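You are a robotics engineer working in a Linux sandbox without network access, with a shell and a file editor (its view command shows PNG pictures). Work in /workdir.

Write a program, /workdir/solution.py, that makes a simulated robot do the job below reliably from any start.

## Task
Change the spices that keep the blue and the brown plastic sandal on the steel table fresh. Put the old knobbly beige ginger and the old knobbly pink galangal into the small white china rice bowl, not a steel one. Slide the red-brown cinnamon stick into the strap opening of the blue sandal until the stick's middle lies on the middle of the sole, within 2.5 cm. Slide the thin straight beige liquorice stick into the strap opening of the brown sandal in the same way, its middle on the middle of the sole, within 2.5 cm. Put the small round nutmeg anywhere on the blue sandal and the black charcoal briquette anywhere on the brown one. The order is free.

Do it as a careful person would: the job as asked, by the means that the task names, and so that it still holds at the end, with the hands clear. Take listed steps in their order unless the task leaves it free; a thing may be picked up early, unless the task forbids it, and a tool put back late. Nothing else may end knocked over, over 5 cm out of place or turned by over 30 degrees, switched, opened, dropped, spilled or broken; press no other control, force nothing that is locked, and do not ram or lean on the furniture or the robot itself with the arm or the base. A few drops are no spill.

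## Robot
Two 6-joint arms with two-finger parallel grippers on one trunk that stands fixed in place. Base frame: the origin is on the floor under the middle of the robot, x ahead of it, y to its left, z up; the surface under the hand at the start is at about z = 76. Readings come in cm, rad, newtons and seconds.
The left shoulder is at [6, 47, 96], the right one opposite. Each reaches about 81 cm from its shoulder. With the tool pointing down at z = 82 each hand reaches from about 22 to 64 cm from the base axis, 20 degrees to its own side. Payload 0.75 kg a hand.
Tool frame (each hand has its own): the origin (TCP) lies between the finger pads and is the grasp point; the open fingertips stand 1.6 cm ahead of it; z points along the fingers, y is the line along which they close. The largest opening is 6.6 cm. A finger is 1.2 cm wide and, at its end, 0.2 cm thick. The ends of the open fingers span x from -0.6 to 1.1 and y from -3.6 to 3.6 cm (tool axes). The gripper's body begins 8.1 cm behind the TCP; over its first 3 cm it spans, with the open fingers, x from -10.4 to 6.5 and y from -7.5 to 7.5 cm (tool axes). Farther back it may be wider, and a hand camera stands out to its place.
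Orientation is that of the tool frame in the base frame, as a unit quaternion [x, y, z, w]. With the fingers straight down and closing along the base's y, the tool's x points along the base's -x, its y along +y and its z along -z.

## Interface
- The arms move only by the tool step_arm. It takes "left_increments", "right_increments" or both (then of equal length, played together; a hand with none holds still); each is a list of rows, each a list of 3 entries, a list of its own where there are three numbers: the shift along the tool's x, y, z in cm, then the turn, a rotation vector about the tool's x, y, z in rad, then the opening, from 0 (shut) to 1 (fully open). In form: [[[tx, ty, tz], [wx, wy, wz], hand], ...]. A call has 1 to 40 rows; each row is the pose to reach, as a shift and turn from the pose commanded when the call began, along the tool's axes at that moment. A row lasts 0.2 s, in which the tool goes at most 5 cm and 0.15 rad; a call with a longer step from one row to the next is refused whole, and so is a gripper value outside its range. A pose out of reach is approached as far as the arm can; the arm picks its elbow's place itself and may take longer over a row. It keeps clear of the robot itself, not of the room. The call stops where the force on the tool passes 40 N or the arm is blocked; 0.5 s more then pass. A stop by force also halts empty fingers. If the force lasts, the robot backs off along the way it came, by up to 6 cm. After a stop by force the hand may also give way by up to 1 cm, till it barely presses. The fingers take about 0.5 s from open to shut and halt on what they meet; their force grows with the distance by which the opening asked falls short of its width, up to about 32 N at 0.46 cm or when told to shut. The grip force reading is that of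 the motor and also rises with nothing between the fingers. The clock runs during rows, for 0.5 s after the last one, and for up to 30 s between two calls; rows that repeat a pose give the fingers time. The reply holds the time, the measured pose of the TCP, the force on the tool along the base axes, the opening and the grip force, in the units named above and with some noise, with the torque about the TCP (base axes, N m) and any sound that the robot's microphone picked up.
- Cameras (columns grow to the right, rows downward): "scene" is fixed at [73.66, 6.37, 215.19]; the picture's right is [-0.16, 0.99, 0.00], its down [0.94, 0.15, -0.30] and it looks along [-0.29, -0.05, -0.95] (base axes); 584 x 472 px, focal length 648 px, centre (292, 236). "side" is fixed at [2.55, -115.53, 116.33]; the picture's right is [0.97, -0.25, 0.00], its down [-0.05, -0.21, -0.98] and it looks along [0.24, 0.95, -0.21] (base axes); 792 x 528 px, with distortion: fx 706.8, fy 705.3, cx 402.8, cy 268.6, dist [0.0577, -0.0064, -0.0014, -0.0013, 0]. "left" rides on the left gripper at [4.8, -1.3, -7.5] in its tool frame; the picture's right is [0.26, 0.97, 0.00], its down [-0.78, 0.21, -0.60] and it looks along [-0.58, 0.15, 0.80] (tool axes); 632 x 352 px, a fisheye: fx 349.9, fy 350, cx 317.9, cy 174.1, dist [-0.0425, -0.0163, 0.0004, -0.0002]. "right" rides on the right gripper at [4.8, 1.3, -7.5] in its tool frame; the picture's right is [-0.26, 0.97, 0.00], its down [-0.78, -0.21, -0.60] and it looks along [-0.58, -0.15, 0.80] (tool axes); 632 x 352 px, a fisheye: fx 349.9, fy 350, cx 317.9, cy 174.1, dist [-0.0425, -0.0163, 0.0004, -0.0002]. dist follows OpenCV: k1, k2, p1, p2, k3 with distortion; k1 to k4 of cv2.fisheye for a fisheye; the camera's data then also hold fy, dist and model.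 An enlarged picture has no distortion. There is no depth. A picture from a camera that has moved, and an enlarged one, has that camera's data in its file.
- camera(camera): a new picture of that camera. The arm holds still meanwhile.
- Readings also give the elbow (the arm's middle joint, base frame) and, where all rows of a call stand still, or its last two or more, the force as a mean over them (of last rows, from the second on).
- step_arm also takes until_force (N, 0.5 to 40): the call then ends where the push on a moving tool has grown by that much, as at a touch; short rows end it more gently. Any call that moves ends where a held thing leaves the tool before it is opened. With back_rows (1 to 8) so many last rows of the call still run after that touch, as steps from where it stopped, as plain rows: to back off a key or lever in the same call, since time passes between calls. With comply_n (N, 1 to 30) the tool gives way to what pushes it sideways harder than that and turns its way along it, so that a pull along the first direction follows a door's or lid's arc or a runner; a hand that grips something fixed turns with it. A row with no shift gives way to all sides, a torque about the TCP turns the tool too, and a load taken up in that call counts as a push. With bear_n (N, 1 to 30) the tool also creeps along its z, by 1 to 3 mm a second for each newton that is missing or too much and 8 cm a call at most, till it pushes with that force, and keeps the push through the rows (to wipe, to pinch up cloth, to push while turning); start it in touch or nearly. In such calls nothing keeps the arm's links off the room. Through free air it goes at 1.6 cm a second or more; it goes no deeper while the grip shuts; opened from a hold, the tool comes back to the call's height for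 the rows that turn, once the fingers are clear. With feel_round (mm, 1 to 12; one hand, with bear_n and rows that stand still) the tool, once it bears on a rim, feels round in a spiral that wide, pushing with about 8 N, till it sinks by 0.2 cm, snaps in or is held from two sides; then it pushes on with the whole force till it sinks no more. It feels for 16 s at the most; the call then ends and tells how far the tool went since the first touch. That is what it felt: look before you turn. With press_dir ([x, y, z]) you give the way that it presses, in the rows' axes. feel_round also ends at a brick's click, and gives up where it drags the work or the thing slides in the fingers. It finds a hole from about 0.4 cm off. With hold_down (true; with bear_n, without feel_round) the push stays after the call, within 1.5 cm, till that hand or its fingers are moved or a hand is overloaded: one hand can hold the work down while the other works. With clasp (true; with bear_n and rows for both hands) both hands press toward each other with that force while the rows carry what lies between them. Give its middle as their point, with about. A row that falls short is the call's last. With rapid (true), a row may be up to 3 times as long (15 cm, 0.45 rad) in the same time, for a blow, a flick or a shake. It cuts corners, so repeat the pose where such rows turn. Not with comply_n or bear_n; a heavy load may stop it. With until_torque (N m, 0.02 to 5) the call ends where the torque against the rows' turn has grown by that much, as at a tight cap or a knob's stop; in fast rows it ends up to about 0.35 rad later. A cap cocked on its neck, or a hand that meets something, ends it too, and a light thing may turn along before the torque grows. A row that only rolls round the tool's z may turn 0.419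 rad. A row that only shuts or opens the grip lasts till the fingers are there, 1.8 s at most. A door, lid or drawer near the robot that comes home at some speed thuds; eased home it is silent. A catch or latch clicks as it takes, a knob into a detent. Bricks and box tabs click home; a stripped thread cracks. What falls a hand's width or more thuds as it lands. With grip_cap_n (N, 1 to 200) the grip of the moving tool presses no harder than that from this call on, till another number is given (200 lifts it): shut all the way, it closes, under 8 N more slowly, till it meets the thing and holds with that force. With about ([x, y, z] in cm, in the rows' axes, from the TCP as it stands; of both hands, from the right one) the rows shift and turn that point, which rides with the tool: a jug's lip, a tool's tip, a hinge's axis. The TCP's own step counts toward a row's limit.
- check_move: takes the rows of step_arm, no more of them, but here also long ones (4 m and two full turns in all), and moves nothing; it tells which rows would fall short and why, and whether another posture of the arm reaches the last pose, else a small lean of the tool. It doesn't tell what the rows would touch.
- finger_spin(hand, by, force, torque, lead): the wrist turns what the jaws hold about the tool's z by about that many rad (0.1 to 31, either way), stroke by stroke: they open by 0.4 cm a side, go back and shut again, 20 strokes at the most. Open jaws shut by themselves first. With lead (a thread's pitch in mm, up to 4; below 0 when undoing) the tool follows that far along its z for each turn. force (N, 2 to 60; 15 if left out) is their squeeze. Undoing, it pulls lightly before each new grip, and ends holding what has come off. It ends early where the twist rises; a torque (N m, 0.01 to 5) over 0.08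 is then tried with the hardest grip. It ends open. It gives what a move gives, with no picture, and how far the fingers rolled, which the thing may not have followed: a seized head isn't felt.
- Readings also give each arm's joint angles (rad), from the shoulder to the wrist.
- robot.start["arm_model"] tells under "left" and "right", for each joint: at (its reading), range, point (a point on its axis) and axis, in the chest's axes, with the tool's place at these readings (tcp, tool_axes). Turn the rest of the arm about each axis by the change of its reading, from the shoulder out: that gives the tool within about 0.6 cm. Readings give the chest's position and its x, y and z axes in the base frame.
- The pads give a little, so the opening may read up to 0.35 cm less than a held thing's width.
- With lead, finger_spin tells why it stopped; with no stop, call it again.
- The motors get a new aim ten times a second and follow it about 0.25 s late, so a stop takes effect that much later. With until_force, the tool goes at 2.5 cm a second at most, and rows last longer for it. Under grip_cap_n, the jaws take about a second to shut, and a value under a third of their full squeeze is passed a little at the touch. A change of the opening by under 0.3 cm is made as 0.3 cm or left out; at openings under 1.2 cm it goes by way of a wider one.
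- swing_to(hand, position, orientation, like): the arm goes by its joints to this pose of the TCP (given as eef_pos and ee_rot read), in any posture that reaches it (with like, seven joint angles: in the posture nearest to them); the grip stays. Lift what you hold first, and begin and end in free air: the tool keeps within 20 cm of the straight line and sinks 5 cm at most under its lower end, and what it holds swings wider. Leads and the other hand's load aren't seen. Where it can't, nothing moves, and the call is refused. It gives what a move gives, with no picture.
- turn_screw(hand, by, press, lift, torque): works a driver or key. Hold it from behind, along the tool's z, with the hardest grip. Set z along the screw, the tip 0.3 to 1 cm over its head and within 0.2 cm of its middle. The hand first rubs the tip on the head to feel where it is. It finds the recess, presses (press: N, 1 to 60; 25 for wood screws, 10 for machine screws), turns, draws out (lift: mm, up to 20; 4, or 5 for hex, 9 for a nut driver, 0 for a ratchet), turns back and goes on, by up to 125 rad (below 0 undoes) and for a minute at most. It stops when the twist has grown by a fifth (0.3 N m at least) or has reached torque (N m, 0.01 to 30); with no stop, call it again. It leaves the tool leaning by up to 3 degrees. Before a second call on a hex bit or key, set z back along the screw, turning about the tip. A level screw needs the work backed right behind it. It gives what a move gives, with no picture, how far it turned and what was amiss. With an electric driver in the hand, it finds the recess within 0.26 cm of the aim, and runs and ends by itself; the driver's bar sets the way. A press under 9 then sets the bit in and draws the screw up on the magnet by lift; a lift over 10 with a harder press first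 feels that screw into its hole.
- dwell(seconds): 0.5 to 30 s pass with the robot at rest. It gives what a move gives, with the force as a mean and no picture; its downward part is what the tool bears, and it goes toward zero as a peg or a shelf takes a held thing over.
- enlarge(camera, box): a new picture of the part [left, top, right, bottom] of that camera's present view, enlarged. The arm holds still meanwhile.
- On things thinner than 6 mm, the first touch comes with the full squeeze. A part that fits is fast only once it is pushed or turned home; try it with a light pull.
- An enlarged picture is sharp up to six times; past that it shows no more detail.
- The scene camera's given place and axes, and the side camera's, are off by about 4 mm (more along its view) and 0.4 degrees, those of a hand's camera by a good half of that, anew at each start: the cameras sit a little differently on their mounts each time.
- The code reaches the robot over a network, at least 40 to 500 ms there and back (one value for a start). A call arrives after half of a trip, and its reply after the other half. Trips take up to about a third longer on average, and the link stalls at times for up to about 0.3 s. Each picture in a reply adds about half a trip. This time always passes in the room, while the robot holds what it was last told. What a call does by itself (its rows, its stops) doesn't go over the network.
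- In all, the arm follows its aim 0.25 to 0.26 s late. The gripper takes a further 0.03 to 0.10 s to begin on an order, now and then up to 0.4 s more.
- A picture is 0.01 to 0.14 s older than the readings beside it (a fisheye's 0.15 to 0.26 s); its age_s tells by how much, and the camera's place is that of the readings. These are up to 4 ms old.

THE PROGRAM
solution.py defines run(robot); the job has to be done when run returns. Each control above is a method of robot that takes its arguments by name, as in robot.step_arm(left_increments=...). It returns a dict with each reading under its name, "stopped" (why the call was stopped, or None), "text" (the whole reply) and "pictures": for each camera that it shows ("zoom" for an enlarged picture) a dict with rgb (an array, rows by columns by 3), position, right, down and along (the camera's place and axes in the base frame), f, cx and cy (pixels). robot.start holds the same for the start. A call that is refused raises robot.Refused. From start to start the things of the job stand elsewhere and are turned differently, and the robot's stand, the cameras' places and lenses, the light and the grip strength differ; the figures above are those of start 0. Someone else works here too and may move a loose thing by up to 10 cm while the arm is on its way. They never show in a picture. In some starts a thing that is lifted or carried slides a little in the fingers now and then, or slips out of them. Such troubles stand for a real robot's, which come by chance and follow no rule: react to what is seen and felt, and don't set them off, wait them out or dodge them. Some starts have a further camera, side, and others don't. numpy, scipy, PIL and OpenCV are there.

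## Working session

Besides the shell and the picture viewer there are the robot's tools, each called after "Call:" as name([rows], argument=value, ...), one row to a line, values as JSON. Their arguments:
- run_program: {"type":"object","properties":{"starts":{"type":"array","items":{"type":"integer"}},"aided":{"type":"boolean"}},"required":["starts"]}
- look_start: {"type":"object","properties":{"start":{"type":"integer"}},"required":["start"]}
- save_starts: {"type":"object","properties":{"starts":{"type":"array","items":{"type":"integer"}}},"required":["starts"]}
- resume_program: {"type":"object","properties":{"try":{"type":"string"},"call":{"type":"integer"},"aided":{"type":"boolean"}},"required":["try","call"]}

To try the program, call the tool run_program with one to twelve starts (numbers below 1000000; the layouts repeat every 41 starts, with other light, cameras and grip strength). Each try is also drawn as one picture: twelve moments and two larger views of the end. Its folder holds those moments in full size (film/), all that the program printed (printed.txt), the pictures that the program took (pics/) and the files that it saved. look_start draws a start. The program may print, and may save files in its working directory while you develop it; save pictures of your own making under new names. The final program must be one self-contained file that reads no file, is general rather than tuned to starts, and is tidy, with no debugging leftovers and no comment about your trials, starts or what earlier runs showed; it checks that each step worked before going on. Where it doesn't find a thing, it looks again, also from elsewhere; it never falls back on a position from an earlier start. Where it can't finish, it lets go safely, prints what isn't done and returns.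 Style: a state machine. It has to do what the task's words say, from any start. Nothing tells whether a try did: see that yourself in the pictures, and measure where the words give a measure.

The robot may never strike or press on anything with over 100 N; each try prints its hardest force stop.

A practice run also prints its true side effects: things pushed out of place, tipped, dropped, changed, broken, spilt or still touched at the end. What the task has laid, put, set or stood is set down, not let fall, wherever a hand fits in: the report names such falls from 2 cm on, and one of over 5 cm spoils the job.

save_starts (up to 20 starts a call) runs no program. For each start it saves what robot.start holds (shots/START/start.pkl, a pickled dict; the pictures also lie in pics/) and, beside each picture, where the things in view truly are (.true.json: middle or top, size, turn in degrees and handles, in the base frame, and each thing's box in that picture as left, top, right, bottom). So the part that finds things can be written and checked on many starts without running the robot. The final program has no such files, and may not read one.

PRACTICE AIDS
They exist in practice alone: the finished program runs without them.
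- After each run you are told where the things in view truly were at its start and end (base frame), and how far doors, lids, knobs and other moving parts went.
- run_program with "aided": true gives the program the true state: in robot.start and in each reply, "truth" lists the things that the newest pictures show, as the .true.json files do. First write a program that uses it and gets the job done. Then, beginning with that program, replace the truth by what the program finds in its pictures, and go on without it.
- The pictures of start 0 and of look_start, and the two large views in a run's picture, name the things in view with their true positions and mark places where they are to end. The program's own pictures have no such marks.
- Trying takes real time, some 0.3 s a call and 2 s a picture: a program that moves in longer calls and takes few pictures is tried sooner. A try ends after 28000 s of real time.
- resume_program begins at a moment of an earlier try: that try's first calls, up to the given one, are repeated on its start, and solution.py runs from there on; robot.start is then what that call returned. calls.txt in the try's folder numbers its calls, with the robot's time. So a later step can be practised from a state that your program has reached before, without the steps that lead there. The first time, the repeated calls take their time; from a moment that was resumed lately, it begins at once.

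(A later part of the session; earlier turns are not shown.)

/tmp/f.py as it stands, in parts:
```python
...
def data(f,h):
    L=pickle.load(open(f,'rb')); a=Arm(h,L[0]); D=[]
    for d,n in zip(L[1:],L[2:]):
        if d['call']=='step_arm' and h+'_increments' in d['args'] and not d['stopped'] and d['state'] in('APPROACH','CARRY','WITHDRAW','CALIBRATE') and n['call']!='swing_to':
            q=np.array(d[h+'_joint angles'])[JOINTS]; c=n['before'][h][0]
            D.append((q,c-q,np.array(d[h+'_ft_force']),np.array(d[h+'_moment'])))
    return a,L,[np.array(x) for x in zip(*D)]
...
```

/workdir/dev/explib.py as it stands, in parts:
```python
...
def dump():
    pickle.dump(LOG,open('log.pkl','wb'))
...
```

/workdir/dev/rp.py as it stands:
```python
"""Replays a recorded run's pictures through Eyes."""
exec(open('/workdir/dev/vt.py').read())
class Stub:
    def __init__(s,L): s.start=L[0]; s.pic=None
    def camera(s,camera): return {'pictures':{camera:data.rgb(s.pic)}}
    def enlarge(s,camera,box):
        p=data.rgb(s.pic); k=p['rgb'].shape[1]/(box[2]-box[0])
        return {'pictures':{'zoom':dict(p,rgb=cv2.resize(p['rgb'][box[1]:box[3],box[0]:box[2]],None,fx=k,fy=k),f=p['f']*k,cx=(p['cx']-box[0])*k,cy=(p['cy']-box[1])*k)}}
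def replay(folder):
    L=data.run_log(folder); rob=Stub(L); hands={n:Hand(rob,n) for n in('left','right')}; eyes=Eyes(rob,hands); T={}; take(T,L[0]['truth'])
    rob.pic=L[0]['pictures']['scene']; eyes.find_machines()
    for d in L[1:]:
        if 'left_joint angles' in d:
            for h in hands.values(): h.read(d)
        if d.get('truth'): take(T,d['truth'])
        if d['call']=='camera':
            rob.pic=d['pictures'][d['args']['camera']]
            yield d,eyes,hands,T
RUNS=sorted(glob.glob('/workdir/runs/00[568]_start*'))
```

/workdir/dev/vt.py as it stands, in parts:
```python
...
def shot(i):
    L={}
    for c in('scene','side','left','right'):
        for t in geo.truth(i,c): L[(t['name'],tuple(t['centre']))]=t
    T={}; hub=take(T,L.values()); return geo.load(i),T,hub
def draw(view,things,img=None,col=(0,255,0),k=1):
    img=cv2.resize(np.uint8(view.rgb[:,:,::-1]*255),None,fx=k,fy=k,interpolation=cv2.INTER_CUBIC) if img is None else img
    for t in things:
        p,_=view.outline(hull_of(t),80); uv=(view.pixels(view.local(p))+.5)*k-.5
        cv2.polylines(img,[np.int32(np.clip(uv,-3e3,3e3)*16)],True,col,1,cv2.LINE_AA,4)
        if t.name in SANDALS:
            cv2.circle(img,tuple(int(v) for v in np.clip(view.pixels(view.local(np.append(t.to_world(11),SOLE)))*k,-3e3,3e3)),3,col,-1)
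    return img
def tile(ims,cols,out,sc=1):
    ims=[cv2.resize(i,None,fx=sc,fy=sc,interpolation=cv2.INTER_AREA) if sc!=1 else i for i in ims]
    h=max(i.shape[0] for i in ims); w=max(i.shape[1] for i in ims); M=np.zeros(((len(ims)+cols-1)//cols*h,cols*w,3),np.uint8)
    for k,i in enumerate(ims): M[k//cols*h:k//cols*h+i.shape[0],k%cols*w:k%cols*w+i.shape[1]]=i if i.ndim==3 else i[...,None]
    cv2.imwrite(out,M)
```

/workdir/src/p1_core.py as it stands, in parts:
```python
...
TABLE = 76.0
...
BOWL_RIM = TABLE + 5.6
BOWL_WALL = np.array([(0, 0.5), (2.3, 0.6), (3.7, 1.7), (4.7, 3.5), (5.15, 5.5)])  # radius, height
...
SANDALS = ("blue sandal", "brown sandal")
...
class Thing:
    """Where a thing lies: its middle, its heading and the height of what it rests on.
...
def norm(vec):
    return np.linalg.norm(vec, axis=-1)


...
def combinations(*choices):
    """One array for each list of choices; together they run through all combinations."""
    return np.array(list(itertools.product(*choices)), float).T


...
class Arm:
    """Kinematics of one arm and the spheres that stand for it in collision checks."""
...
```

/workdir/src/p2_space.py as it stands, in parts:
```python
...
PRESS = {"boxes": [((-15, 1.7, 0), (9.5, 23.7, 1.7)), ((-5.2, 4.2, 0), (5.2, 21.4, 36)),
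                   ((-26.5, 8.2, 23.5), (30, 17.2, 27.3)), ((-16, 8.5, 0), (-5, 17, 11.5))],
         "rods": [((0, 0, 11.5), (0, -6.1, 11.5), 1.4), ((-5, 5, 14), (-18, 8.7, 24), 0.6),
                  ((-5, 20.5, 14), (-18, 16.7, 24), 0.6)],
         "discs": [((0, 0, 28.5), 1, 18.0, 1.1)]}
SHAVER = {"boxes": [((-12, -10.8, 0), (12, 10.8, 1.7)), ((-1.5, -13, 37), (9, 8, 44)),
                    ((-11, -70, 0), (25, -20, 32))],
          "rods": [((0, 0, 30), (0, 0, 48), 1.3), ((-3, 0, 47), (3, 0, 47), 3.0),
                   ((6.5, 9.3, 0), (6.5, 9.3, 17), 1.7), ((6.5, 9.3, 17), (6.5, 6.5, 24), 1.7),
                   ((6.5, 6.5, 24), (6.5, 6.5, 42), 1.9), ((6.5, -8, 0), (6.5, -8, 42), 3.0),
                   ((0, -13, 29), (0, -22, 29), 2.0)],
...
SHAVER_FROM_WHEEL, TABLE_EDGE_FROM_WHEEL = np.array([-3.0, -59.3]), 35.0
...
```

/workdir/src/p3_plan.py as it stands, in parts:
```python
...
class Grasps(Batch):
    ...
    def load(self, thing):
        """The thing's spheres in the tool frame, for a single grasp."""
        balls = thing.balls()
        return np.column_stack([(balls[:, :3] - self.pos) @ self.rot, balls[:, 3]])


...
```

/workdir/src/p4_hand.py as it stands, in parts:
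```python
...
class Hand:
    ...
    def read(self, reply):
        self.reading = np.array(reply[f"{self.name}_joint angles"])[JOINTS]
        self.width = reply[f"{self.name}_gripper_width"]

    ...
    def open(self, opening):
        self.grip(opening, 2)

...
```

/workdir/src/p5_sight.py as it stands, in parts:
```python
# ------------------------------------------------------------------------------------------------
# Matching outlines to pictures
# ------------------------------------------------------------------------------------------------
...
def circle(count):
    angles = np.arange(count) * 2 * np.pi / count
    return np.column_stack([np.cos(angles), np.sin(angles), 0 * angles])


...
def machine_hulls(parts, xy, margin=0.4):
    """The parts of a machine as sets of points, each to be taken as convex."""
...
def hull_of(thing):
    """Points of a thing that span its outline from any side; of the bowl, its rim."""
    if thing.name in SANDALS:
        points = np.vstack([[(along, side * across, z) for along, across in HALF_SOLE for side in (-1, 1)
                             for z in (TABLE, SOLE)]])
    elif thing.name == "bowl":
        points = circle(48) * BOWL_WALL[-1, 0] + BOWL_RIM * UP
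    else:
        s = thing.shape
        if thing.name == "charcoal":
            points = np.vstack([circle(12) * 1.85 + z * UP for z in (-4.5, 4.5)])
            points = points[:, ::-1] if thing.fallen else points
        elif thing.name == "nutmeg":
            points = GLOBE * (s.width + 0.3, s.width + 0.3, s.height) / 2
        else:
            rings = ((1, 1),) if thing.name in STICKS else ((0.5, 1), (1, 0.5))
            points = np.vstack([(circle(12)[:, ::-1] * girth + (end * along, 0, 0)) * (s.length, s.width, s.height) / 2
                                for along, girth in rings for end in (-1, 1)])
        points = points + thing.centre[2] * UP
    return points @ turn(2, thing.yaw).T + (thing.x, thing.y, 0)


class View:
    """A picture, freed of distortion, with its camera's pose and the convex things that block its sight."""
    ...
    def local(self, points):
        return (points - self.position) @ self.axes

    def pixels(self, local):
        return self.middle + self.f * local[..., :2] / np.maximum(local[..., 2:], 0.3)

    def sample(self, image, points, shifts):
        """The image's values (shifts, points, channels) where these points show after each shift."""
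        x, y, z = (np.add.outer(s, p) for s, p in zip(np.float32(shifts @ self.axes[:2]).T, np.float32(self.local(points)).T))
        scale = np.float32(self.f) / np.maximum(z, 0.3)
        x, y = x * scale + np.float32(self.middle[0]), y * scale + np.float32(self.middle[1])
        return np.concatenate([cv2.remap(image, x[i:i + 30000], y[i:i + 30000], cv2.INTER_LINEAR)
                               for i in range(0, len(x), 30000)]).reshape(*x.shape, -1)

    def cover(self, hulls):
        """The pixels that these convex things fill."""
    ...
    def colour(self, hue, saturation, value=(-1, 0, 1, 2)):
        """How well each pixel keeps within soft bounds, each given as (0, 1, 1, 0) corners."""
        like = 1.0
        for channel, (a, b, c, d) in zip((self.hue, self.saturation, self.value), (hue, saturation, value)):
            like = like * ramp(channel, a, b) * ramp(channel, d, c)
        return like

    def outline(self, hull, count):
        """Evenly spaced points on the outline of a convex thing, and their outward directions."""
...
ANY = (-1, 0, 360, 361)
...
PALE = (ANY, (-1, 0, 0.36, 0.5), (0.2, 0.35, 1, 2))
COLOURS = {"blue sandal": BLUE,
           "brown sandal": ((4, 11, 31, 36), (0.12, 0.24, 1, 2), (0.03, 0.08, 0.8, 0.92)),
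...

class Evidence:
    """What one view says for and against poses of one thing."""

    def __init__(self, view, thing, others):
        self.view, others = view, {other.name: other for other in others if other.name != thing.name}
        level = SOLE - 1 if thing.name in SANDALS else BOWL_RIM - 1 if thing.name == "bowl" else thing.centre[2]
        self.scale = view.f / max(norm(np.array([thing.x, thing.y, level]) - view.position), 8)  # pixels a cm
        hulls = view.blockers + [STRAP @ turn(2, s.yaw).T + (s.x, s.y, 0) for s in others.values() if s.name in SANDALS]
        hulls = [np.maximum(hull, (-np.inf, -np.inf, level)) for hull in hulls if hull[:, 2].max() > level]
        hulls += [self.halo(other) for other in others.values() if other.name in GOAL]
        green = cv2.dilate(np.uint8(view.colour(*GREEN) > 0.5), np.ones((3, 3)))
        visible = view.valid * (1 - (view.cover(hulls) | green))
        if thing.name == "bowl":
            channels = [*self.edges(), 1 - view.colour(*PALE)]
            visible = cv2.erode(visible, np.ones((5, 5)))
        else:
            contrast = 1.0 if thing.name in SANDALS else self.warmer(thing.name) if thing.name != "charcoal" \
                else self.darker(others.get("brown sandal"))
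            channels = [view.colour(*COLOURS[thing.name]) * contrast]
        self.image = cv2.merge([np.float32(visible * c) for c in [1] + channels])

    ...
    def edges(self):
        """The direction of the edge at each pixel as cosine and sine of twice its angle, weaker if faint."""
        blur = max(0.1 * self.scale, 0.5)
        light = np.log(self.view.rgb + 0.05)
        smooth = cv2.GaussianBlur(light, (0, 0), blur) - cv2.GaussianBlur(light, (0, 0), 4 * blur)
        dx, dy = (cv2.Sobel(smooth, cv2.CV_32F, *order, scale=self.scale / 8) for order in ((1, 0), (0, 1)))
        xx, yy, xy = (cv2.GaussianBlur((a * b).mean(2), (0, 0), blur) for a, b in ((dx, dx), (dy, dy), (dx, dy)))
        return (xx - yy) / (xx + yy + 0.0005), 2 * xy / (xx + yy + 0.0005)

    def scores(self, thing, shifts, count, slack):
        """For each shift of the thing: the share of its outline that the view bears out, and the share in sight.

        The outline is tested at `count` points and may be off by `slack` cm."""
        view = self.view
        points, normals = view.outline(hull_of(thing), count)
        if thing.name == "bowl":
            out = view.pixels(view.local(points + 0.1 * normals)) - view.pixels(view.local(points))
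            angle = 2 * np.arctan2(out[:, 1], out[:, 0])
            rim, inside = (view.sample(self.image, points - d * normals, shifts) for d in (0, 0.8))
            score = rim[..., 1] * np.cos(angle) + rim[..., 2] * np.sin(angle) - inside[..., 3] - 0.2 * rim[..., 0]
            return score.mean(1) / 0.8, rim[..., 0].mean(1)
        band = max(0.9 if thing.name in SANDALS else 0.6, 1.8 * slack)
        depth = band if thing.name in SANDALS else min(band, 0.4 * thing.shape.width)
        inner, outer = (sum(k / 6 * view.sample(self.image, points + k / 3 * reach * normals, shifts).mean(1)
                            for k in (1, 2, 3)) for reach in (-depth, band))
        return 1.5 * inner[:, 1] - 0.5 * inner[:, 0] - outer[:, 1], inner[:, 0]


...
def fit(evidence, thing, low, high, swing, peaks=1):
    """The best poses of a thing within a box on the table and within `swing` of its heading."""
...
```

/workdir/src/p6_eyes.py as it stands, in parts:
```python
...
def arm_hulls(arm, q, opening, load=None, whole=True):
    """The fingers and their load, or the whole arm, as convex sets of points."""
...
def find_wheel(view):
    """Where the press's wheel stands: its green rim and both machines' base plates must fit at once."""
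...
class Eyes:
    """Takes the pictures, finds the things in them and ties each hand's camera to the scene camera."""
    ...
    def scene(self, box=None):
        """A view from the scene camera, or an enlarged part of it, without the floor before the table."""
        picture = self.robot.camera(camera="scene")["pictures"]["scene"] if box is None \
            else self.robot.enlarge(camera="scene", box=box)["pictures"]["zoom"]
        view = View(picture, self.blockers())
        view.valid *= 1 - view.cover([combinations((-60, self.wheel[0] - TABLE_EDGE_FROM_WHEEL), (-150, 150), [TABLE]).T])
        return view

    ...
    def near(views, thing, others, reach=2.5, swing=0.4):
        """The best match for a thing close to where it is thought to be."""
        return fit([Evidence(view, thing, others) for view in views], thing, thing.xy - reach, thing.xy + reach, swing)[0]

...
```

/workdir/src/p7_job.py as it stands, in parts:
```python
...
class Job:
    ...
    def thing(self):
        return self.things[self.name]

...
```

View /workdir/view/a.png

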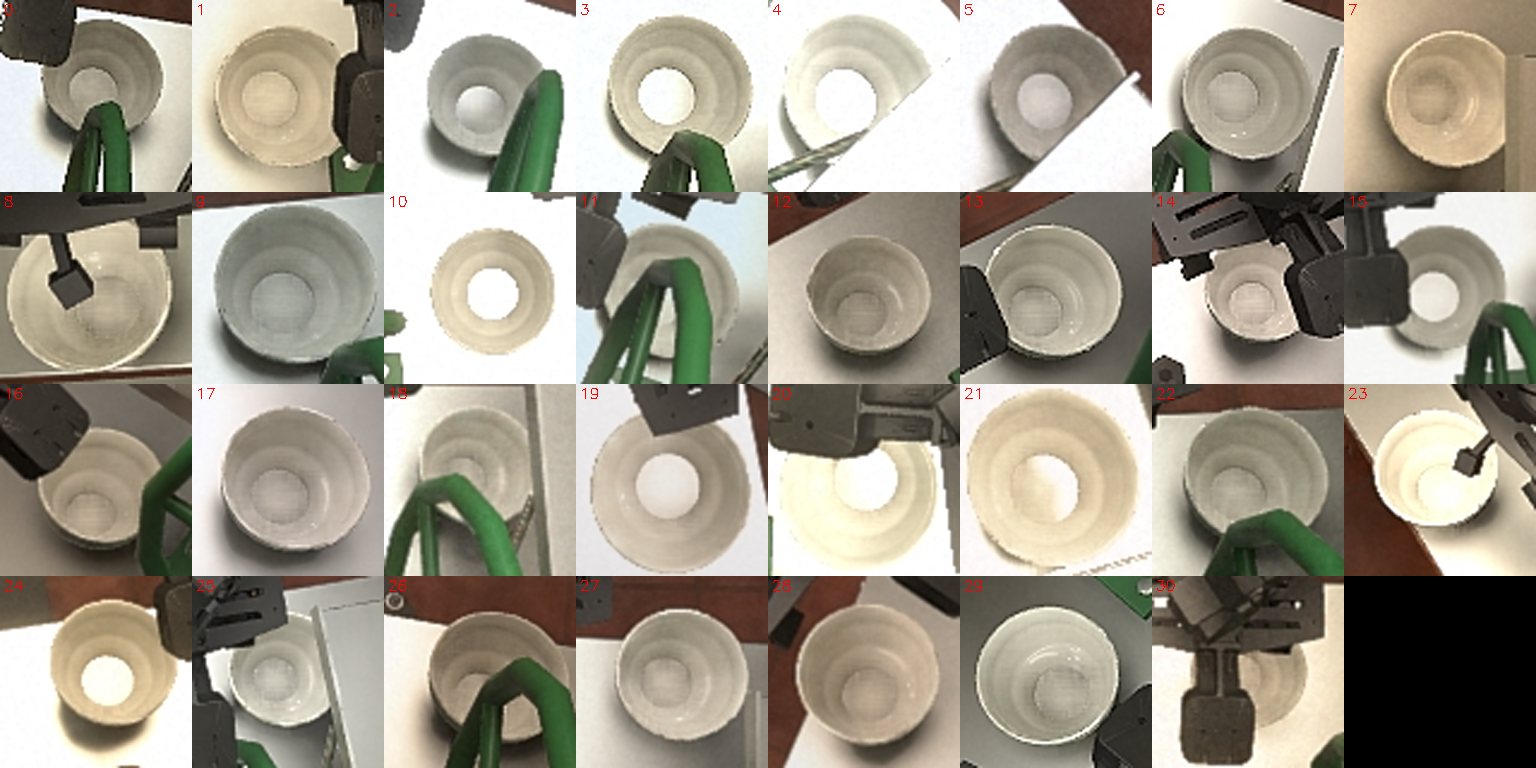

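```bash
cd /workdir && python3 - <<'E'
import re
p='src/p5_sight.py'; s=open(p).read()
old=s[s.index("        return (xx - yy) / (xx + yy + 0.0005)"):s.index("    def scores(self")]
new='''        weight = np.mean([1 / (xx + yy + faint) for faint in FAINT], 0)
        return (xx - yy) * weight, 2 * xy * weight

    def along_edge(self, points, normals, shifts):
        """How well edges run along an outline, and the share of it that is in sight."""
        view = self.view
        out = view.pixels(view.local(points + 0.1 * normals)) - view.pixels(view.local(points))
        angle = 2 * np.arctan2(out[:, 1], out[:, 0])
        seen, cosine, sine, _ = np.moveaxis(view.sample(self.image, points, shifts), -1, 0)
        return (cosine * np.cos(angle) + sine * np.sin(angle)).mean(1), seen.mean(1)

'''
s=s.replace(old,new)
old=s[s.index("            out = view.pixels(view.local(points + 0.1 * normals))",s.index("    def scores(self")):s.index("        band = max(0.9")]
new='''            rim, seen = self.along_edge(points, normals, shifts)
            foot = circle(24) * BOWL_WALL[1, 0] + (thing.x, thing.y, TABLE + BOWL_WALL[1, 1])
            bottom, _ = self.along_edge(*view.outline(foot, count // 2), shifts)
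            coloured = view.sample(self.image, points - 0.8 * normals, shifts)[..., 3].mean(1)
            return rim + BW * bottom - coloured - 0.15 * seen, seen
'''
s=s.replace(old,new)
s=s.replace("class Evidence:","FAINT, BW = (0.001, 0.02), 0.3\n\n\nclass Evidence:")
open(p,'w').write(s)
E
cat > /tmp/b2.py <<'E'
exec(open('/workdir/dev/rp.py').read())
import os
if not os.path.exists('/tmp/bowlcases.pkl'):
    C=[]
    for i in range(31):
        s,T,hub=shot(i); v=View(s['pictures']['scene']); w,sc=find_wheel(v)
        bl=machine_hulls(dict(PRESS,discs=[]),w)+machine_hulls(SHAVER,w+SHAVER_FROM_WHEEL)
        for h in('left','right'): bl+=arm_hulls(Arm(h,s),geo.qof(s,h),6.6)
        v.blockers=bl; e=Eyes(None,{}); e.wheel=w
        md=np.median([e.near([v],T[n],T.values()).thing.xy-T[n].xy for n in T if n!='bowl'],0)
        C.append(('s%d'%i,s['pictures']['scene'],bl,w,{n:vars(t) for n,t in T.items()},md))
    for f in RUNS:
        k=0; md=None
        for d,eyes,hands,T in replay(f):
            if d['args']['camera']!='scene': continue
            k+=1
            if k not in(2,3,4,6): continue
            v=eyes.scene()
            if md is None: md=np.median([eyes.near([v],T[n],T.values()).thing.xy-T[n].xy for n in T if n!='bowl'],0)
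            C.append((f[-9:].replace('start','')+':%d'%k,data.rgb(d['pictures']['scene']),v.blockers,eyes.wheel,{n:vars(t) for n,t in T.items()},md))
    pickle.dump(C,open('/tmp/bowlcases.pkl','wb'))
C=pickle.load(open('/tmp/bowlcases.pkl','rb'))
exec(sys.argv[1])
R=[]; out=''
for tag,pic,bl,w,T,md in C:
    T={n:Thing(**t) for n,t in T.items()}; T={n:replace(t,x=t.x+md[0],y=t.y+md[1]) for n,t in T.items()}
    v=View(pic,bl); v.valid *= 1 - v.cover([combinations((-60, w[0] - TABLE_EDGE_FROM_WHEEL), (-150, 150), [TABLE]).T])
    t=Thing('bowl',w[0]-10,w[1]-25); e=Evidence(v,t,[T[n] for n in SANDALS])
    ms=fit([e],t,w+(-34.5,-72),w+(26,24),np.pi,3)
    good=[m for m in ms if norm(m.thing.xy-T['bowl'].xy)<2.5]; bad=[m for m in ms if norm(m.thing.xy-T['bowl'].xy)>=2.5]
    g=good[0] if good else None; b=bad[0] if bad else None
    R.append((norm(g.thing.xy-T['bowl'].xy) if g else 9, g.score if g else 0, g.quality if g else 0, b.score if b else 0,b.quality if b else 0))
    r=R[-1]
    if r[0]>.5 or r[1]-r[3]<.15 or r[2]<.55: out+=' %s e%.1f s%.2f q%.2f|%.2f q%.2f;'%(tag,*r)
R=np.array(R); print(sys.argv[1],len(R),'err',np.percentile(R[:,0],(50,90)).round(2),'q',np.percentile(R[:,2],(5,50)).round(2),'false',np.percentile(R[:,3],(50,95,100)).round(2)); print(out)
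E
(python3 /tmp/b2.py "FAINT,BW=(0.001,0.02),0.3"; python3 /tmp/b2.py "FAINT,BW=(0.003,0.05),0.3" & python3 /tmp/b2.py "FAINT,BW=(0.001,0.02),0.5"; wait)
```

```text
FAINT,BW=(0.001,0.02),0.3 91 err [0.27 0.68] q [0.42 0.75] false [0.19 0.34 0.36]
 s0 e0.5 s0.42 q0.75|0.35 q0.62; s8 e0.1 s0.26 q0.84|0.12 q0.61; s11 e9.0 s0.00 q0.00|0.28 q0.52; s14 e0.5 s0.26 q1.20|0.27 q0.54; s15 e0.5 s0.28 q0.92|0.33 q0.58; s18 e0.5 s0.29 q0.83|0.28 q0.52; s20 e9.0 s0.00 q0.00|0.23 q0.58; s23 e0.6 s0.27 q0.94|0.19 q0.32; s25 e9.0 s0.00 q0.00|0.31 q0.60; s26 e0.8 s0.37 q0.78|0.31 q0.54; s27 e0.5 s0.50 q0.99|0.19 q0.35; s30 e9.0 s0.00 q0.00|0.29 q0.55; 05_1:2 e0.6 s0.71 q0.71|0.25 q0.43; 05_1:3 e0.6 s0.68 q0.68|0.24 q0.42; 05_1:4 e0.6 s0.67 q0.67|0.24 q0.42; 05_1:6 e0.6 s0.67 q0.67|0.24 q0.42; 6_13:4 e0.6 s0.87 q0.87|0.16 q0.16; 6_13:6 e0.7 s0.76 q0.76|0.09 q0.09; 6_20:2 e0.3 s0.41 q0.41|0.15 q0.15; 6_20:3 e0.3 s0.53 q0.53|0.15 q0.15; 06_3:3 e0.4 s0.44 q0.93|0.33 q0.63; 06_3:4 e0.3 s0.38 q0.81|0.34 q0.64; 06_3:6 e0.4 s0.39 q0.83|0.34 q0.64; 06_7:2 e0.5 s0.59 q0.87|0.18 q0.25; 06_7:3 e0.6 s0.51 q0.77|0.20 q0.26; 06_7:4 e0.6 s0.50 q0.76|0.18 q0.24; 06_7:6 e1.0 s0.50 q0.73|0.17 q0.21; 8_20:2 e0.2 s0.42 q0.42|0.14 q0.14; 8_20:3 e0.3 s0.53 q0.53|0.15 q0.15; 8_22:3 e0.9 s0.45 q0.60|0.27 q0.47; 8_22:4 e0.9 s0.44 q0.59|0.29 q0.48; 8_22:6 e0.9 s0.45 q0.59|0.28 q0.47;
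FAINT,BW=(0.001,0.02),0.5 91 err [0.32 0.87] q [0.54 0.83] false [0.28 0.35 0.39]
 s0 e0.5 s0.45 q0.83|0.34 q0.61; s8 e1.3 s0.29 q1.16|0.13 q0.67; s11 e9.0 s0.00 q0.00|0.28 q0.53; s14 e0.5 s0.33 q1.52|0.28 q0.55; s15 e0.5 s0.35 q1.14|0.29 q0.30; s18 e0.5 s0.34 q0.95|0.28 q0.53; s20 e9.0 s0.00 q0.00|0.25 q0.61; s23 e0.8 s0.32 q1.17|0.28 q0.56; s25 e9.0 s0.00 q0.00|0.30 q0.58; s26 e0.8 s0.41 q0.87|0.32 q0.54; s30 e9.0 s0.00 q0.00|0.39 q0.56; 05_1:2 e0.6 s0.77 q0.77|0.35 q0.35; 05_1:3 e0.6 s0.69 q0.69|0.36 q0.36; 05_1:4 e0.6 s0.69 q0.69|0.35 q0.36; 05_1:6 e0.6 s0.69 q0.69|0.36 q0.36; 6_13:4 e0.6 s0.95 q0.95|0.22 q0.22; 6_13:6 e0.9 s0.83 q0.83|0.22 q0.22; 6_20:2 e0.3 s0.54 q0.54|0.23 q0.31; 06_3:4 e0.4 s0.41 q0.87|0.34 q0.64; 06_3:6 e0.4 s0.42 q0.90|0.34 q0.64; 06_4:2 e0.7 s0.38 q0.69|0.16 q0.31; 06_4:3 e0.6 s0.37 q0.68|0.16 q0.28; 06_4:4 e0.7 s0.39 q0.71|0.16 q0.29; 06_4:6 e0.8 s0.38 q0.69|0.18 q0.32; 06_7:2 e0.5 s0.66 q0.98|0.33 q0.44; 06_7:3 e0.6 s0.57 q0.86|0.34 q0.46; 06_7:4 e0.6 s0.56 q0.83|0.32 q0.43; 06_7:6 e1.0 s0.57 q0.82|0.31 q0.42; 8_20:2 e0.3 s0.55 q0.55|0.22 q0.29; 8_20:4 e0.8 s0.61 q0.61|0.22 q0.30; 8_22:3 e0.9 s0.50 q0.67|0.28 q0.47; 8_22:4 e0.9 s0.50 q0.67|0.30 q0.50; 8_22:6 e0.9 s0.51 q0.67|0.28 q0.47;
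FAINT,BW=(0.003,0.05),0.3 91 err [0.26 0.62] q [0.35 0.67] false [0.17 0.3  0.31]
 s0 e0.5 s0.38 q0.69|0.30 q0.54; s4 e0.1 s0.28 q0.54|0.16 q0.21; s8 e0.2 s0.24 q0.78|0.11 q0.55; s11 e1.5 s0.11 q0.51|0.21 q0.39; s14 e0.5 s0.24 q1.10|0.22 q0.42; s15 e0.4 s0.25 q0.81|0.26 q0.47; s16 e0.8 s0.49 q1.04|0.29 q0.51; s18 e0.5 s0.25 q0.70|0.21 q0.39; s20 e9.0 s0.00 q0.00|0.20 q0.51; s23 e0.6 s0.23 q0.80|0.17 q0.29; s25 e9.0 s0.00 q0.00|0.25 q0.49; s26 e0.8 s0.34 q0.72|0.24 q0.41; s27 e0.6 s0.44 q0.87|0.14 q0.17; s30 e9.0 s0.00 q0.00|0.25 q0.47; 05_1:3 e0.6 s0.57 q0.57|0.23 q0.40; 05_1:4 e0.6 s0.57 q0.57|0.23 q0.40; 05_1:6 e0.6 s0.57 q0.57|0.22 q0.39; 6_10:2 e0.3 s0.41 q0.41|0.12 q0.12; 6_10:3 e0.2 s0.54 q0.54|0.12 q0.12; 6_13:4 e0.5 s0.81 q0.81|0.13 q0.13; 6_13:6 e0.6 s0.70 q0.70|0.11 q0.11; 6_20:2 e0.2 s0.28 q0.28|0.14 q0.14; 6_20:3 e0.3 s0.41 q0.41|0.14 q0.14; 6_20:4 e0.3 s0.48 q0.48|0.14 q0.14; 6_20:6 e0.3 s0.48 q0.48|0.14 q0.14; 06_3:3 e0.4 s0.41 q0.86|0.29 q0.57; 06_3:4 e0.3 s0.35 q0.75|0.30 q0.59; 06_3:6 e0.3 s0.35 q0.76|0.28 q0.53; 06_4:2 e0.1 s0.27 q0.53|0.12 q0.35; 06_4:3 e0.1 s0.28 q0.54|0.11 q0.34; 06_4:4 e0.2 s0.28 q0.55|0.11 q0.33; 06_4:6 e0.2 s0.28 q0.54|0.12 q0.21; 06_7:2 e0.5 s0.55 q0.81|0.16 q0.21; 06_7:3 e0.6 s0.48 q0.73|0.17 q0.22; 06_7:4 e0.6 s0.48 q0.72|0.15 q0.21; 06_7:6 e0.6 s0.47 q0.72|0.15 q0.20; 8_10:2 e0.2 s0.41 q0.41|0.12 q0.12; 8_10:3 e0.2 s0.55 q0.55|0.12 q0.12; 8_20:2 e0.2 s0.28 q0.28|0.14 q0.14; 8_20:3 e0.3 s0.41 q0.41|0.14 q0.14; 8_20:4 e0.3 s0.46 q0.46|0.14 q0.14; 8_20:6 e0.3 s0.47 q0.47|0.14 q0.14; 8_22:3 e0.3 s0.40 q0.53|0.19 q0.33; 8_22:4 e0.9 s0.38 q0.50|0.21 q0.35; 8_22:6 e0.9 s0.38 q0.51|0.20 q0.34;
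```

```bash
cd /workdir && cat > /tmp/b3.py <<'E'
exec(open('/workdir/dev/rp.py').read())
C=pickle.load(open('/tmp/bowlcases.pkl','rb')); ims=[]
for tag,pic,bl,w,T,md in C:
    if tag not in sys.argv[1:]: continue
    T={n:Thing(**t) for n,t in T.items()}; T={n:replace(t,x=t.x+md[0],y=t.y+md[1]) for n,t in T.items()}
    v=View(pic,bl); v.valid *= 1 - v.cover([combinations((-60, w[0] - TABLE_EDGE_FROM_WHEEL), (-150, 150), [TABLE]).T])
    t=Thing('bowl',w[0]-10,w[1]-25); e=Evidence(v,t,[T[n] for n in SANDALS])
    ms=fit([e],t,w+(-34.5,-72),w+(26,24),np.pi,3)
    good=[m.thing for m in ms if norm(m.thing.xy-T['bowl'].xy)<2.5][:1]; bad=[m.thing for m in ms if norm(m.thing.xy-T['bowl'].xy)>=2.5][:1]
    img=draw(v,good+bad,draw(v,[T['bowl']],col=(0,0,255),k=3),k=3)
    E=e.image; ed=np.uint8(np.clip(np.dstack([E[...,0]*.3,np.hypot(E[...,1],E[...,2]),np.hypot(E[...,1],E[...,2])]),0,1)*255); ed=cv2.resize(ed,None,fx=3,fy=3)
    for t in [T['bowl']]+bad:
        c=(v.pixels(v.local(np.append(t.xy,80)))*3).round().astype(int)
        for I in (img,ed): ims.append(cv2.getRectSubPix(I,(190,190),(float(c[0]),float(c[1]))))
tile(ims,8,'view/a.png')
E
python3 /tmp/b3.py s0 s26 s15 05_1:3 6_13:6 6_20:2 06_3:4 06_7:6 8_22:4 s27
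```

```text
(no output)
```

View /workdir/view/a.png

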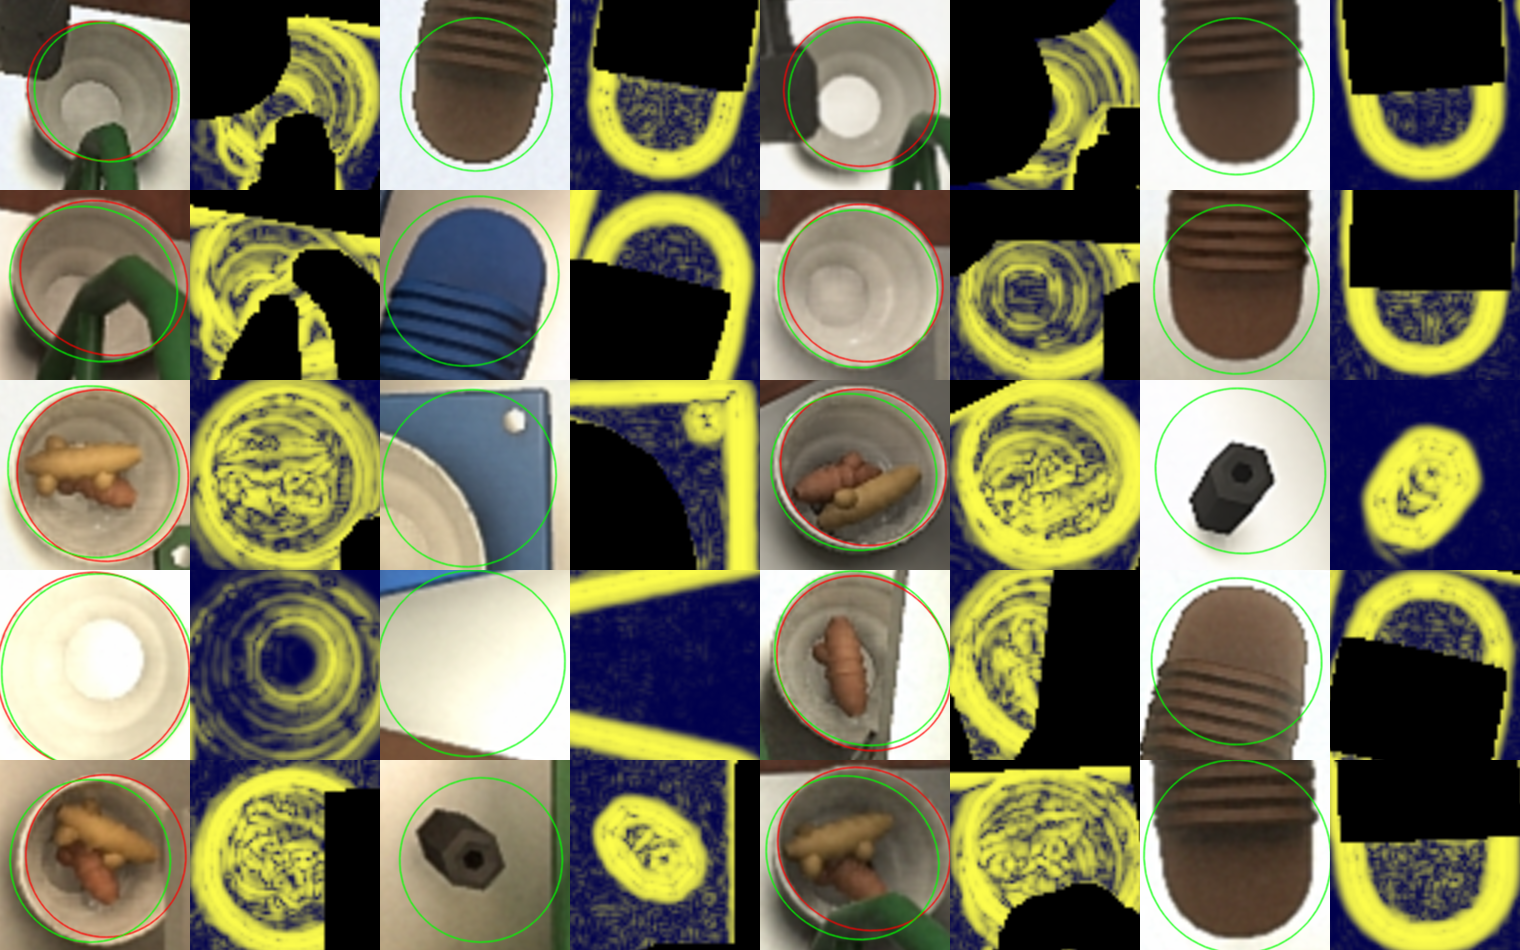

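```bash
cd /workdir && python3 - <<'E'
p='src/p5_sight.py'; s=open(p).read()
s=s.replace('''        weight = np.mean([1 / (xx + yy + faint) for faint in FAINT], 0)
''','''        size = int(CREST * self.scale) | 1
        crest = cv2.dilate(xx + yy, cv2.getStructuringElement(cv2.MORPH_ELLIPSE, (size, size)))
        weight = np.mean([1 / (crest + faint) for faint in FAINT], 0)
''')
s=s.replace("points - 0.8 * normals","points - 1.2 * normals").replace("FAINT, BW = (0.001, 0.02), 0.3","FAINT, BW, CREST, B0 = (0.001, 0.02), 0.3, 1.5, 0.05").replace("- 0.15 * seen","- B0 * seen")
open(p,'w').write(s)
E
(python3 /tmp/b2.py "FAINT,BW,CREST=(0.001,),0.3,1.5" & python3 /tmp/b2.py "FAINT,BW,CREST=(0.0005,),0.2,1.0"; wait)
```

```text
FAINT,BW,CREST=(0.001,),0.3,1.5 91 err [0.28 0.66] q [0.   0.48] false [0.1  0.17 0.18]
 s0 e0.4 s0.25 q0.46|0.06 q0.06; s1 e0.2 s0.30 q0.55|0.17 q0.31; s3 e0.2 s0.41 q0.47|0.14 q0.26; s4 e0.1 s0.28 q0.55|0.07 q0.07; s7 e0.6 s0.41 q0.63|0.13 q0.19; s8 e0.3 s0.15 q0.54|0.05 q0.05; s9 e0.4 s0.44 q0.45|0.16 q0.30; s11 e1.4 s0.12 q0.51|0.10 q0.10; s12 e0.2 s0.48 q0.48|0.07 q0.14; s14 e0.2 s0.16 q0.80|0.14 q0.26; s15 e0.1 s0.18 q0.59|0.10 q0.13; s16 e0.8 s0.31 q0.67|0.14 q0.27; s17 e0.5 s0.50 q0.50|0.12 q0.12; s18 e0.5 s0.22 q0.62|0.14 q0.14; s20 e9.0 s0.00 q0.00|0.15 q0.35; s22 e0.4 s0.23 q0.39|0.12 q0.12; s23 e0.6 s0.15 q0.53|0.09 q0.09; s25 e9.0 s0.00 q0.00|0.11 q0.11; s26 e0.5 s0.19 q0.41|0.05 q0.05; s27 e0.6 s0.34 q0.67|0.11 q0.11; s30 e9.0 s0.00 q0.00|0.17 q0.29; 05_0:2 e0.3 s0.33 q0.39|0.11 q0.16; 05_0:3 e0.3 s0.33 q0.40|0.11 q0.12; 05_0:4 e0.3 s0.34 q0.40|0.11 q0.12; 05_0:6 e0.3 s0.36 q0.42|0.07 q0.09; 05_1:2 e0.2 s0.44 q0.47|0.18 q0.31; 05_1:3 e0.3 s0.35 q0.37|0.17 q0.30; 05_1:4 e0.3 s0.34 q0.37|0.17 q0.30; 05_1:6 e0.3 s0.35 q0.38|0.17 q0.30; 05_3:2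 e0.2 s0.38 q0.43|0.13 q0.15; 05_3:3 e0.2 s0.38 q0.45|0.08 q0.11; 05_3:4 e0.2 s0.35 q0.40|0.09 q0.11; 05_3:6 e0.2 s0.34 q0.40|0.10 q0.12; 6_10:3 e0.3 s0.48 q0.48|0.06 q0.08; 6_10:4 e0.3 s0.47 q0.47|0.09 q0.09; 6_10:6 e0.3 s0.47 q0.47|0.10 q0.10; 6_13:2 e0.1 s0.49 q0.49|0.08 q0.08; 6_13:3 e0.1 s0.49 q0.49|0.08 q0.08; 6_13:4 e0.1 s0.43 q0.43|0.07 q0.07; 6_13:6 e0.1 s0.29 q0.29|0.07 q0.07; 6_20:2 e0.3 s0.39 q0.39|0.14 q0.14; 6_20:3 e0.2 s0.39 q0.39|0.13 q0.13; 6_20:4 e0.3 s0.46 q0.46|0.14 q0.14; 6_20:6 e0.3 s0.46 q0.46|0.10 q0.10; 06_3:2 e0.2 s0.43 q0.48|0.11 q0.14; 06_3:4 e0.3 s0.24 q0.52|0.12 q0.24; 06_3:6 e0.3 s0.24 q0.51|0.11 q0.11; 06_4:2 e0.1 s0.26 q0.51|0.06 q0.06; 06_4:3 e0.1 s0.26 q0.51|0.08 q0.08; 06_4:4 e0.1 s0.28 q0.54|0.07 q0.07; 06_4:6 e0.1 s0.27 q0.52|0.08 q0.08; 06_7:2 e0.7 s0.36 q0.55|0.15 q0.16; 06_7:3 e0.7 s0.24 q0.36|0.11 q0.12; 06_7:4 e0.7 s0.24 q0.37|0.13 q0.13; 06_7:6 e0.7 s0.24 q0.36|0.13 q0.14; 06_8:2 e0.4 s0.31 q0.33|0.10 q0.10; 06_8:3 e0.3 s0.28 q0.29|0.10 q0.10; 06_8:4 e0.4 s0.28 q0.30|0.04 q0.05; 06_8:6 e0.4 s0.28 q0.30|0.08 q0.08; 8_10:3 e0.3 s0.49 q0.49|0.10 q0.10; 8_10:4 e0.3 s0.48 q0.48|0.10 q0.10; 8_10:6 e0.3 s0.48 q0.48|0.10 q0.10; 8_20:2 e0.3 s0.40 q0.40|0.12 q0.12; 8_20:3 e0.2 s0.38 q0.38|0.14 q0.14; 8_20:4 e0.2 s0.43 q0.43|0.13 q0.13; 8_20:6 e0.2 s0.43 q0.43|0.09 q0.09; 8_22:2 e0.4 s0.25 q0.34|0.12 q0.13; 8_22:3 e9.0 s0.00 q0.00|0.11 q0.12; 8_22:4 e9.0 s0.00 q0.00|0.13 q0.13; 8_22:6 e9.0 s0.00 q0.00|0.13 q0.14;
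FAINT,BW,CREST=(0.0005,),0.2,1.0 91 err [0.28 0.84] q [0.17 0.51] false [0.12 0.18 0.19]
 s0 e0.4 s0.27 q0.50|0.08 q0.08; s1 e0.2 s0.33 q0.59|0.18 q0.33; s2 e0.0 s0.32 q0.59|0.19 q0.30; s3 e0.3 s0.42 q0.48|0.16 q0.32; s7 e0.7 s0.43 q0.65|0.14 q0.21; s8 e0.3 s0.18 q0.63|0.06 q0.06; s9 e0.4 s0.44 q0.46|0.17 q0.32; s11 e1.4 s0.13 q0.60|0.10 q0.10; s12 e0.2 s0.51 q0.51|0.09 q0.09; s14 e0.2 s0.16 q0.81|0.14 q0.28; s15 e1.0 s0.19 q0.58|0.13 q0.16; s16 e0.8 s0.33 q0.71|0.15 q0.28; s17 e0.5 s0.55 q0.55|0.19 q0.19; s18 e0.5 s0.22 q0.63|0.15 q0.15; s20 e0.6 s0.13 q0.42|0.17 q0.41; s22 e0.4 s0.29 q0.50|0.14 q0.14; s23 e0.6 s0.20 q0.71|0.12 q0.21; s25 e9.0 s0.00 q0.00|0.10 q0.18; s26 e0.5 s0.23 q0.51|0.09 q0.12; s27 e0.7 s0.34 q0.67|0.12 q0.15; s30 e9.0 s0.00 q0.00|0.17 q0.30; 05_0:2 e0.3 s0.38 q0.45|0.05 q0.05; 05_0:3 e0.3 s0.38 q0.46|0.10 q0.12; 05_0:4 e0.3 s0.39 q0.46|0.12 q0.13; 05_0:6 e0.3 s0.40 q0.47|0.08 q0.09; 05_1:3 e0.3 s0.41 q0.44|0.18 q0.31; 05_1:4 e0.3 s0.40 q0.43|0.18 q0.32; 05_1:6 e0.3 s0.42 q0.45|0.18 q0.32; 05_3:2 e0.2 s0.42 q0.48|0.09 q0.14; 05_3:3 e0.2 s0.42 q0.49|0.10 q0.10; 05_3:4 e1.0 s0.33 q0.40|0.11 q0.13; 05_3:6 e0.9 s0.34 q0.41|0.13 q0.14; 6_10:3 e0.3 s0.50 q0.50|0.09 q0.11; 6_10:4 e0.3 s0.48 q0.48|0.10 q0.10; 6_10:6 e0.3 s0.48 q0.48|0.11 q0.11; 6_13:4 e0.1 s0.48 q0.48|0.08 q0.09; 6_13:6 e0.1 s0.35 q0.35|0.07 q0.07; 6_20:2 e0.2 s0.43 q0.43|0.15 q0.15; 6_20:3 e0.2 s0.46 q0.46|0.15 q0.15; 6_20:4 e0.3 s0.51 q0.51|0.17 q0.17; 6_20:6 e0.3 s0.51 q0.51|0.12 q0.12; 06_3:2 e0.2 s0.45 q0.50|0.13 q0.13; 06_3:4 e0.4 s0.28 q0.60|0.14 q0.28; 06_3:6 e0.4 s0.27 q0.58|0.15 q0.15; 06_7:2 e0.7 s0.39 q0.59|0.16 q0.17; 06_7:3 e0.7 s0.25 q0.38|0.13 q0.13; 06_7:4 e0.7 s0.26 q0.40|0.14 q0.15; 06_7:6 e0.7 s0.25 q0.38|0.10 q0.11; 06_8:2 e0.3 s0.43 q0.50|0.11 q0.11; 06_8:3 e0.2 s0.33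 q0.34|0.07 q0.07; 06_8:4 e0.2 s0.33 q0.34|0.06 q0.07; 06_8:6 e0.2 s0.33 q0.34|0.08 q0.08; 8_10:3 e0.3 s0.51 q0.51|0.11 q0.11; 8_10:4 e0.2 s0.50 q0.50|0.11 q0.11; 8_10:6 e0.3 s0.50 q0.50|0.07 q0.07; 8_20:2 e0.2 s0.44 q0.44|0.15 q0.15; 8_20:3 e0.2 s0.45 q0.45|0.18 q0.18; 8_20:4 e0.3 s0.50 q0.50|0.16 q0.16; 8_20:6 e0.3 s0.50 q0.50|0.11 q0.11; 8_22:2 e0.4 s0.35 q0.47|0.15 q0.15; 8_22:3 e9.0 s0.00 q0.00|0.11 q0.11; 8_22:4 e9.0 s0.00 q0.00|0.15 q0.15; 8_22:6 e9.0 s0.00 q0.00|0.15 q0.16;
```

```bash
cd /workdir && python3 - <<'E'
p='src/p5_sight.py'; s=open(p).read()
s=s.replace('''        weight = np.mean([1 / (crest + faint) for faint in FAINT], 0)
''','''        weight = 1 / ((crest + FAINT) ** PW * (xx + yy + FAINT) ** (1 - PW))
''')
s=s.replace("FAINT, BW, CREST, B0 = (0.001, 0.02), 0.3, 1.5, 0.05","FAINT, BW, CREST, B0, PW, RR, HP, INS = 0.001, 0.3, 1.5, 0.05, 0.5, 5.15, 4, 1.2")
s=s.replace("circle(48) * BOWL_WALL[-1, 0] + BOWL_RIM","circle(48) * RR + BOWL_RIM").replace("4 * blur","HP * blur").replace("points - 1.2 * normals","points - INS * normals")
open(p,'w').write(s)
s=open('/tmp/b2.py').read()
s=s.replace("for tag,pic,bl,w,T,md in C:\n    T={n:Thing","for tag,pic,bl,w,T,md in C:\n    if tag in 's11 s20 s25 s30 s14 s8 s15 s23'.split() or tag[-2:]==':4': continue\n    T={n:Thing")
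s=s.replace("if r[0]>.5 or r[1]-r[3]<.15 or r[2]<.55:","if r[0]>.8 or r[1]-r[3]<.13 or r[2]<.35:").replace("(5,50)","(0,5,50)")
open('/tmp/b2.py','w').write(s)
E
(python3 /tmp/b2.py "PW=.5;python=1";  python3 /tmp/b2.py "PW=.5;RR=5.3"; python3 /tmp/b2.py "PW=.3;RR=5.3;BW=.15" )& (python3 /tmp/b2.py "PW=.5;RR=5.3;HP=8"; python3 /tmp/b2.py "PW=.5;RR=5.3;INS=.9;BW=.2";python3 /tmp/b2.py "PW=.5;RR=5.4"); wait
```

```text
PW=.5;RR=5.3;HP=8 68 err [0.24 0.45] q [0.23 0.51 0.75] false [0.19 0.27 0.29]
 s18 e0.5 s0.30 q0.85|0.24 q0.24; s26 e0.3 s0.28 q0.62|0.19 q0.35; 8_22:3 e0.4 s0.19 q0.26|0.21 q0.21; 8_22:6 e0.5 s0.17 q0.23|0.19 q0.30;
PW=.5;python=1 68 err [0.26 0.54] q [0.   0.47 0.66] false [0.15 0.21 0.22]
 s16 e0.8 s0.41 q0.90|0.18 q0.35; s18 e0.5 s0.28 q0.79|0.20 q0.20; 8_22:3 e0.2 s0.18 q0.23|0.14 q0.15; 8_22:6 e9.0 s0.00 q0.00|0.17 q0.18;
PW=.5;RR=5.3;INS=.9;BW=.2 68 err [0.24 0.48] q [0.31 0.44 0.68] false [0.15 0.21 0.27]
 s1 e0.1 s0.33 q0.64|0.22 q0.39; s18 e0.5 s0.27 q0.76|0.16 q0.16; 8_22:3 e0.3 s0.25 q0.34|0.15 q0.15; 8_22:6 e0.3 s0.23 q0.31|0.14 q0.14;
PW=.5;RR=5.3 68 err [0.25 0.46] q [0.22 0.46 0.7 ] false [0.15 0.21 0.23]
 s18 e0.5 s0.29 q0.81|0.16 q0.16; 8_22:3 e0.4 s0.20 q0.26|0.15 q0.15; 8_22:6 e0.4 s0.17 q0.22|0.14 q0.14;
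PW=.5;RR=5.4 68 err [0.25 0.44] q [0.19 0.4  0.68] false [0.15 0.21 0.27]
 s18 e0.5 s0.29 q0.80|0.16 q0.16; 8_22:3 e0.4 s0.16 q0.22|0.16 q0.16; 8_22:6 e0.4 s0.14 q0.19|0.11 q0.12;
PW=.3;RR=5.3;BW=.15 68 err [0.21 0.46] q [0.32 0.52 0.73] false [0.19 0.25 0.26]
 s1 e0.1 s0.35 q0.68|0.25 q0.44; s18 e0.5 s0.29 q0.82|0.19 q0.19; 8_22:3 e0.4 s0.26 q0.35|0.19 q0.19; 8_22:6 e0.4 s0.24 q0.32|0.16 q0.16;
```

```bash
cd /workdir && python3 - <<'E'
p='src/p5_sight.py'; s=open(p).read()
s=s.replace('''            channels = [*self.edges(), 1 - view.colour(*PALE)]
''','''            soles = view.cover([hull_of(s) for s in others.values() if s.name in SANDALS])
            channels = [*self.edges(), np.maximum(soles, 1 - view.colour(*CHINA))]
''')
s=s.replace("COLOURS = {","CHINA = (ANY, (-1, 0, 0.45, 0.6), (0.12, 0.25, 1, 2))\nCOLOURS = {")
open(p,'w').write(s)
E
(python3 /tmp/b2.py "PW=.4;RR=5.25;BW=.2;INS=1.0";  python3 /tmp/b2.py "PW=.4;RR=5.25;BW=.2;INS=1.0;FAINT=.002")& (python3 /tmp/b2.py "PW=.4;RR=5.25;BW=.2;INS=1.0;HP=6;B0=.1"; python3 /tmp/b2.py "PW=.4;RR=5.25;BW=.2;INS=1.3"); wait
```

```text
PW=.4;RR=5.25;BW=.2;INS=1.0 68 err [0.22 0.46] q [0.48 0.52 0.7 ] false [0.16 0.23 0.31]
 s18 e0.5 s0.28 q0.80|0.19 q0.19; s26 e0.4 s0.27 q0.61|0.19 q0.33;
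PW=.4;RR=5.25;BW=.2;INS=1.0;HP=6;B0=.1 68 err [0.24 0.47] q [0.49 0.5  0.67] false [0.14 0.23 0.32]
 s26 e0.4 s0.25 q0.56|0.15 q0.27;
PW=.4;RR=5.25;BW=.2;INS=1.0;FAINT=.002 68 err [0.23 0.46] q [0.46 0.48 0.69] false [0.16 0.23 0.28]
 s1 e0.2 s0.36 q0.68|0.23 q0.41; s18 e0.5 s0.28 q0.79|0.18 q0.18; s26 e0.4 s0.27 q0.60|0.19 q0.33;
PW=.4;RR=5.25;BW=.2;INS=1.3 68 err [0.23 0.48] q [0.48 0.51 0.69] false [0.17 0.23 0.3 ]
 s18 e0.5 s0.28 q0.80|0.19 q0.19; s26 e0.4 s0.27 q0.61|0.19 q0.33;
```

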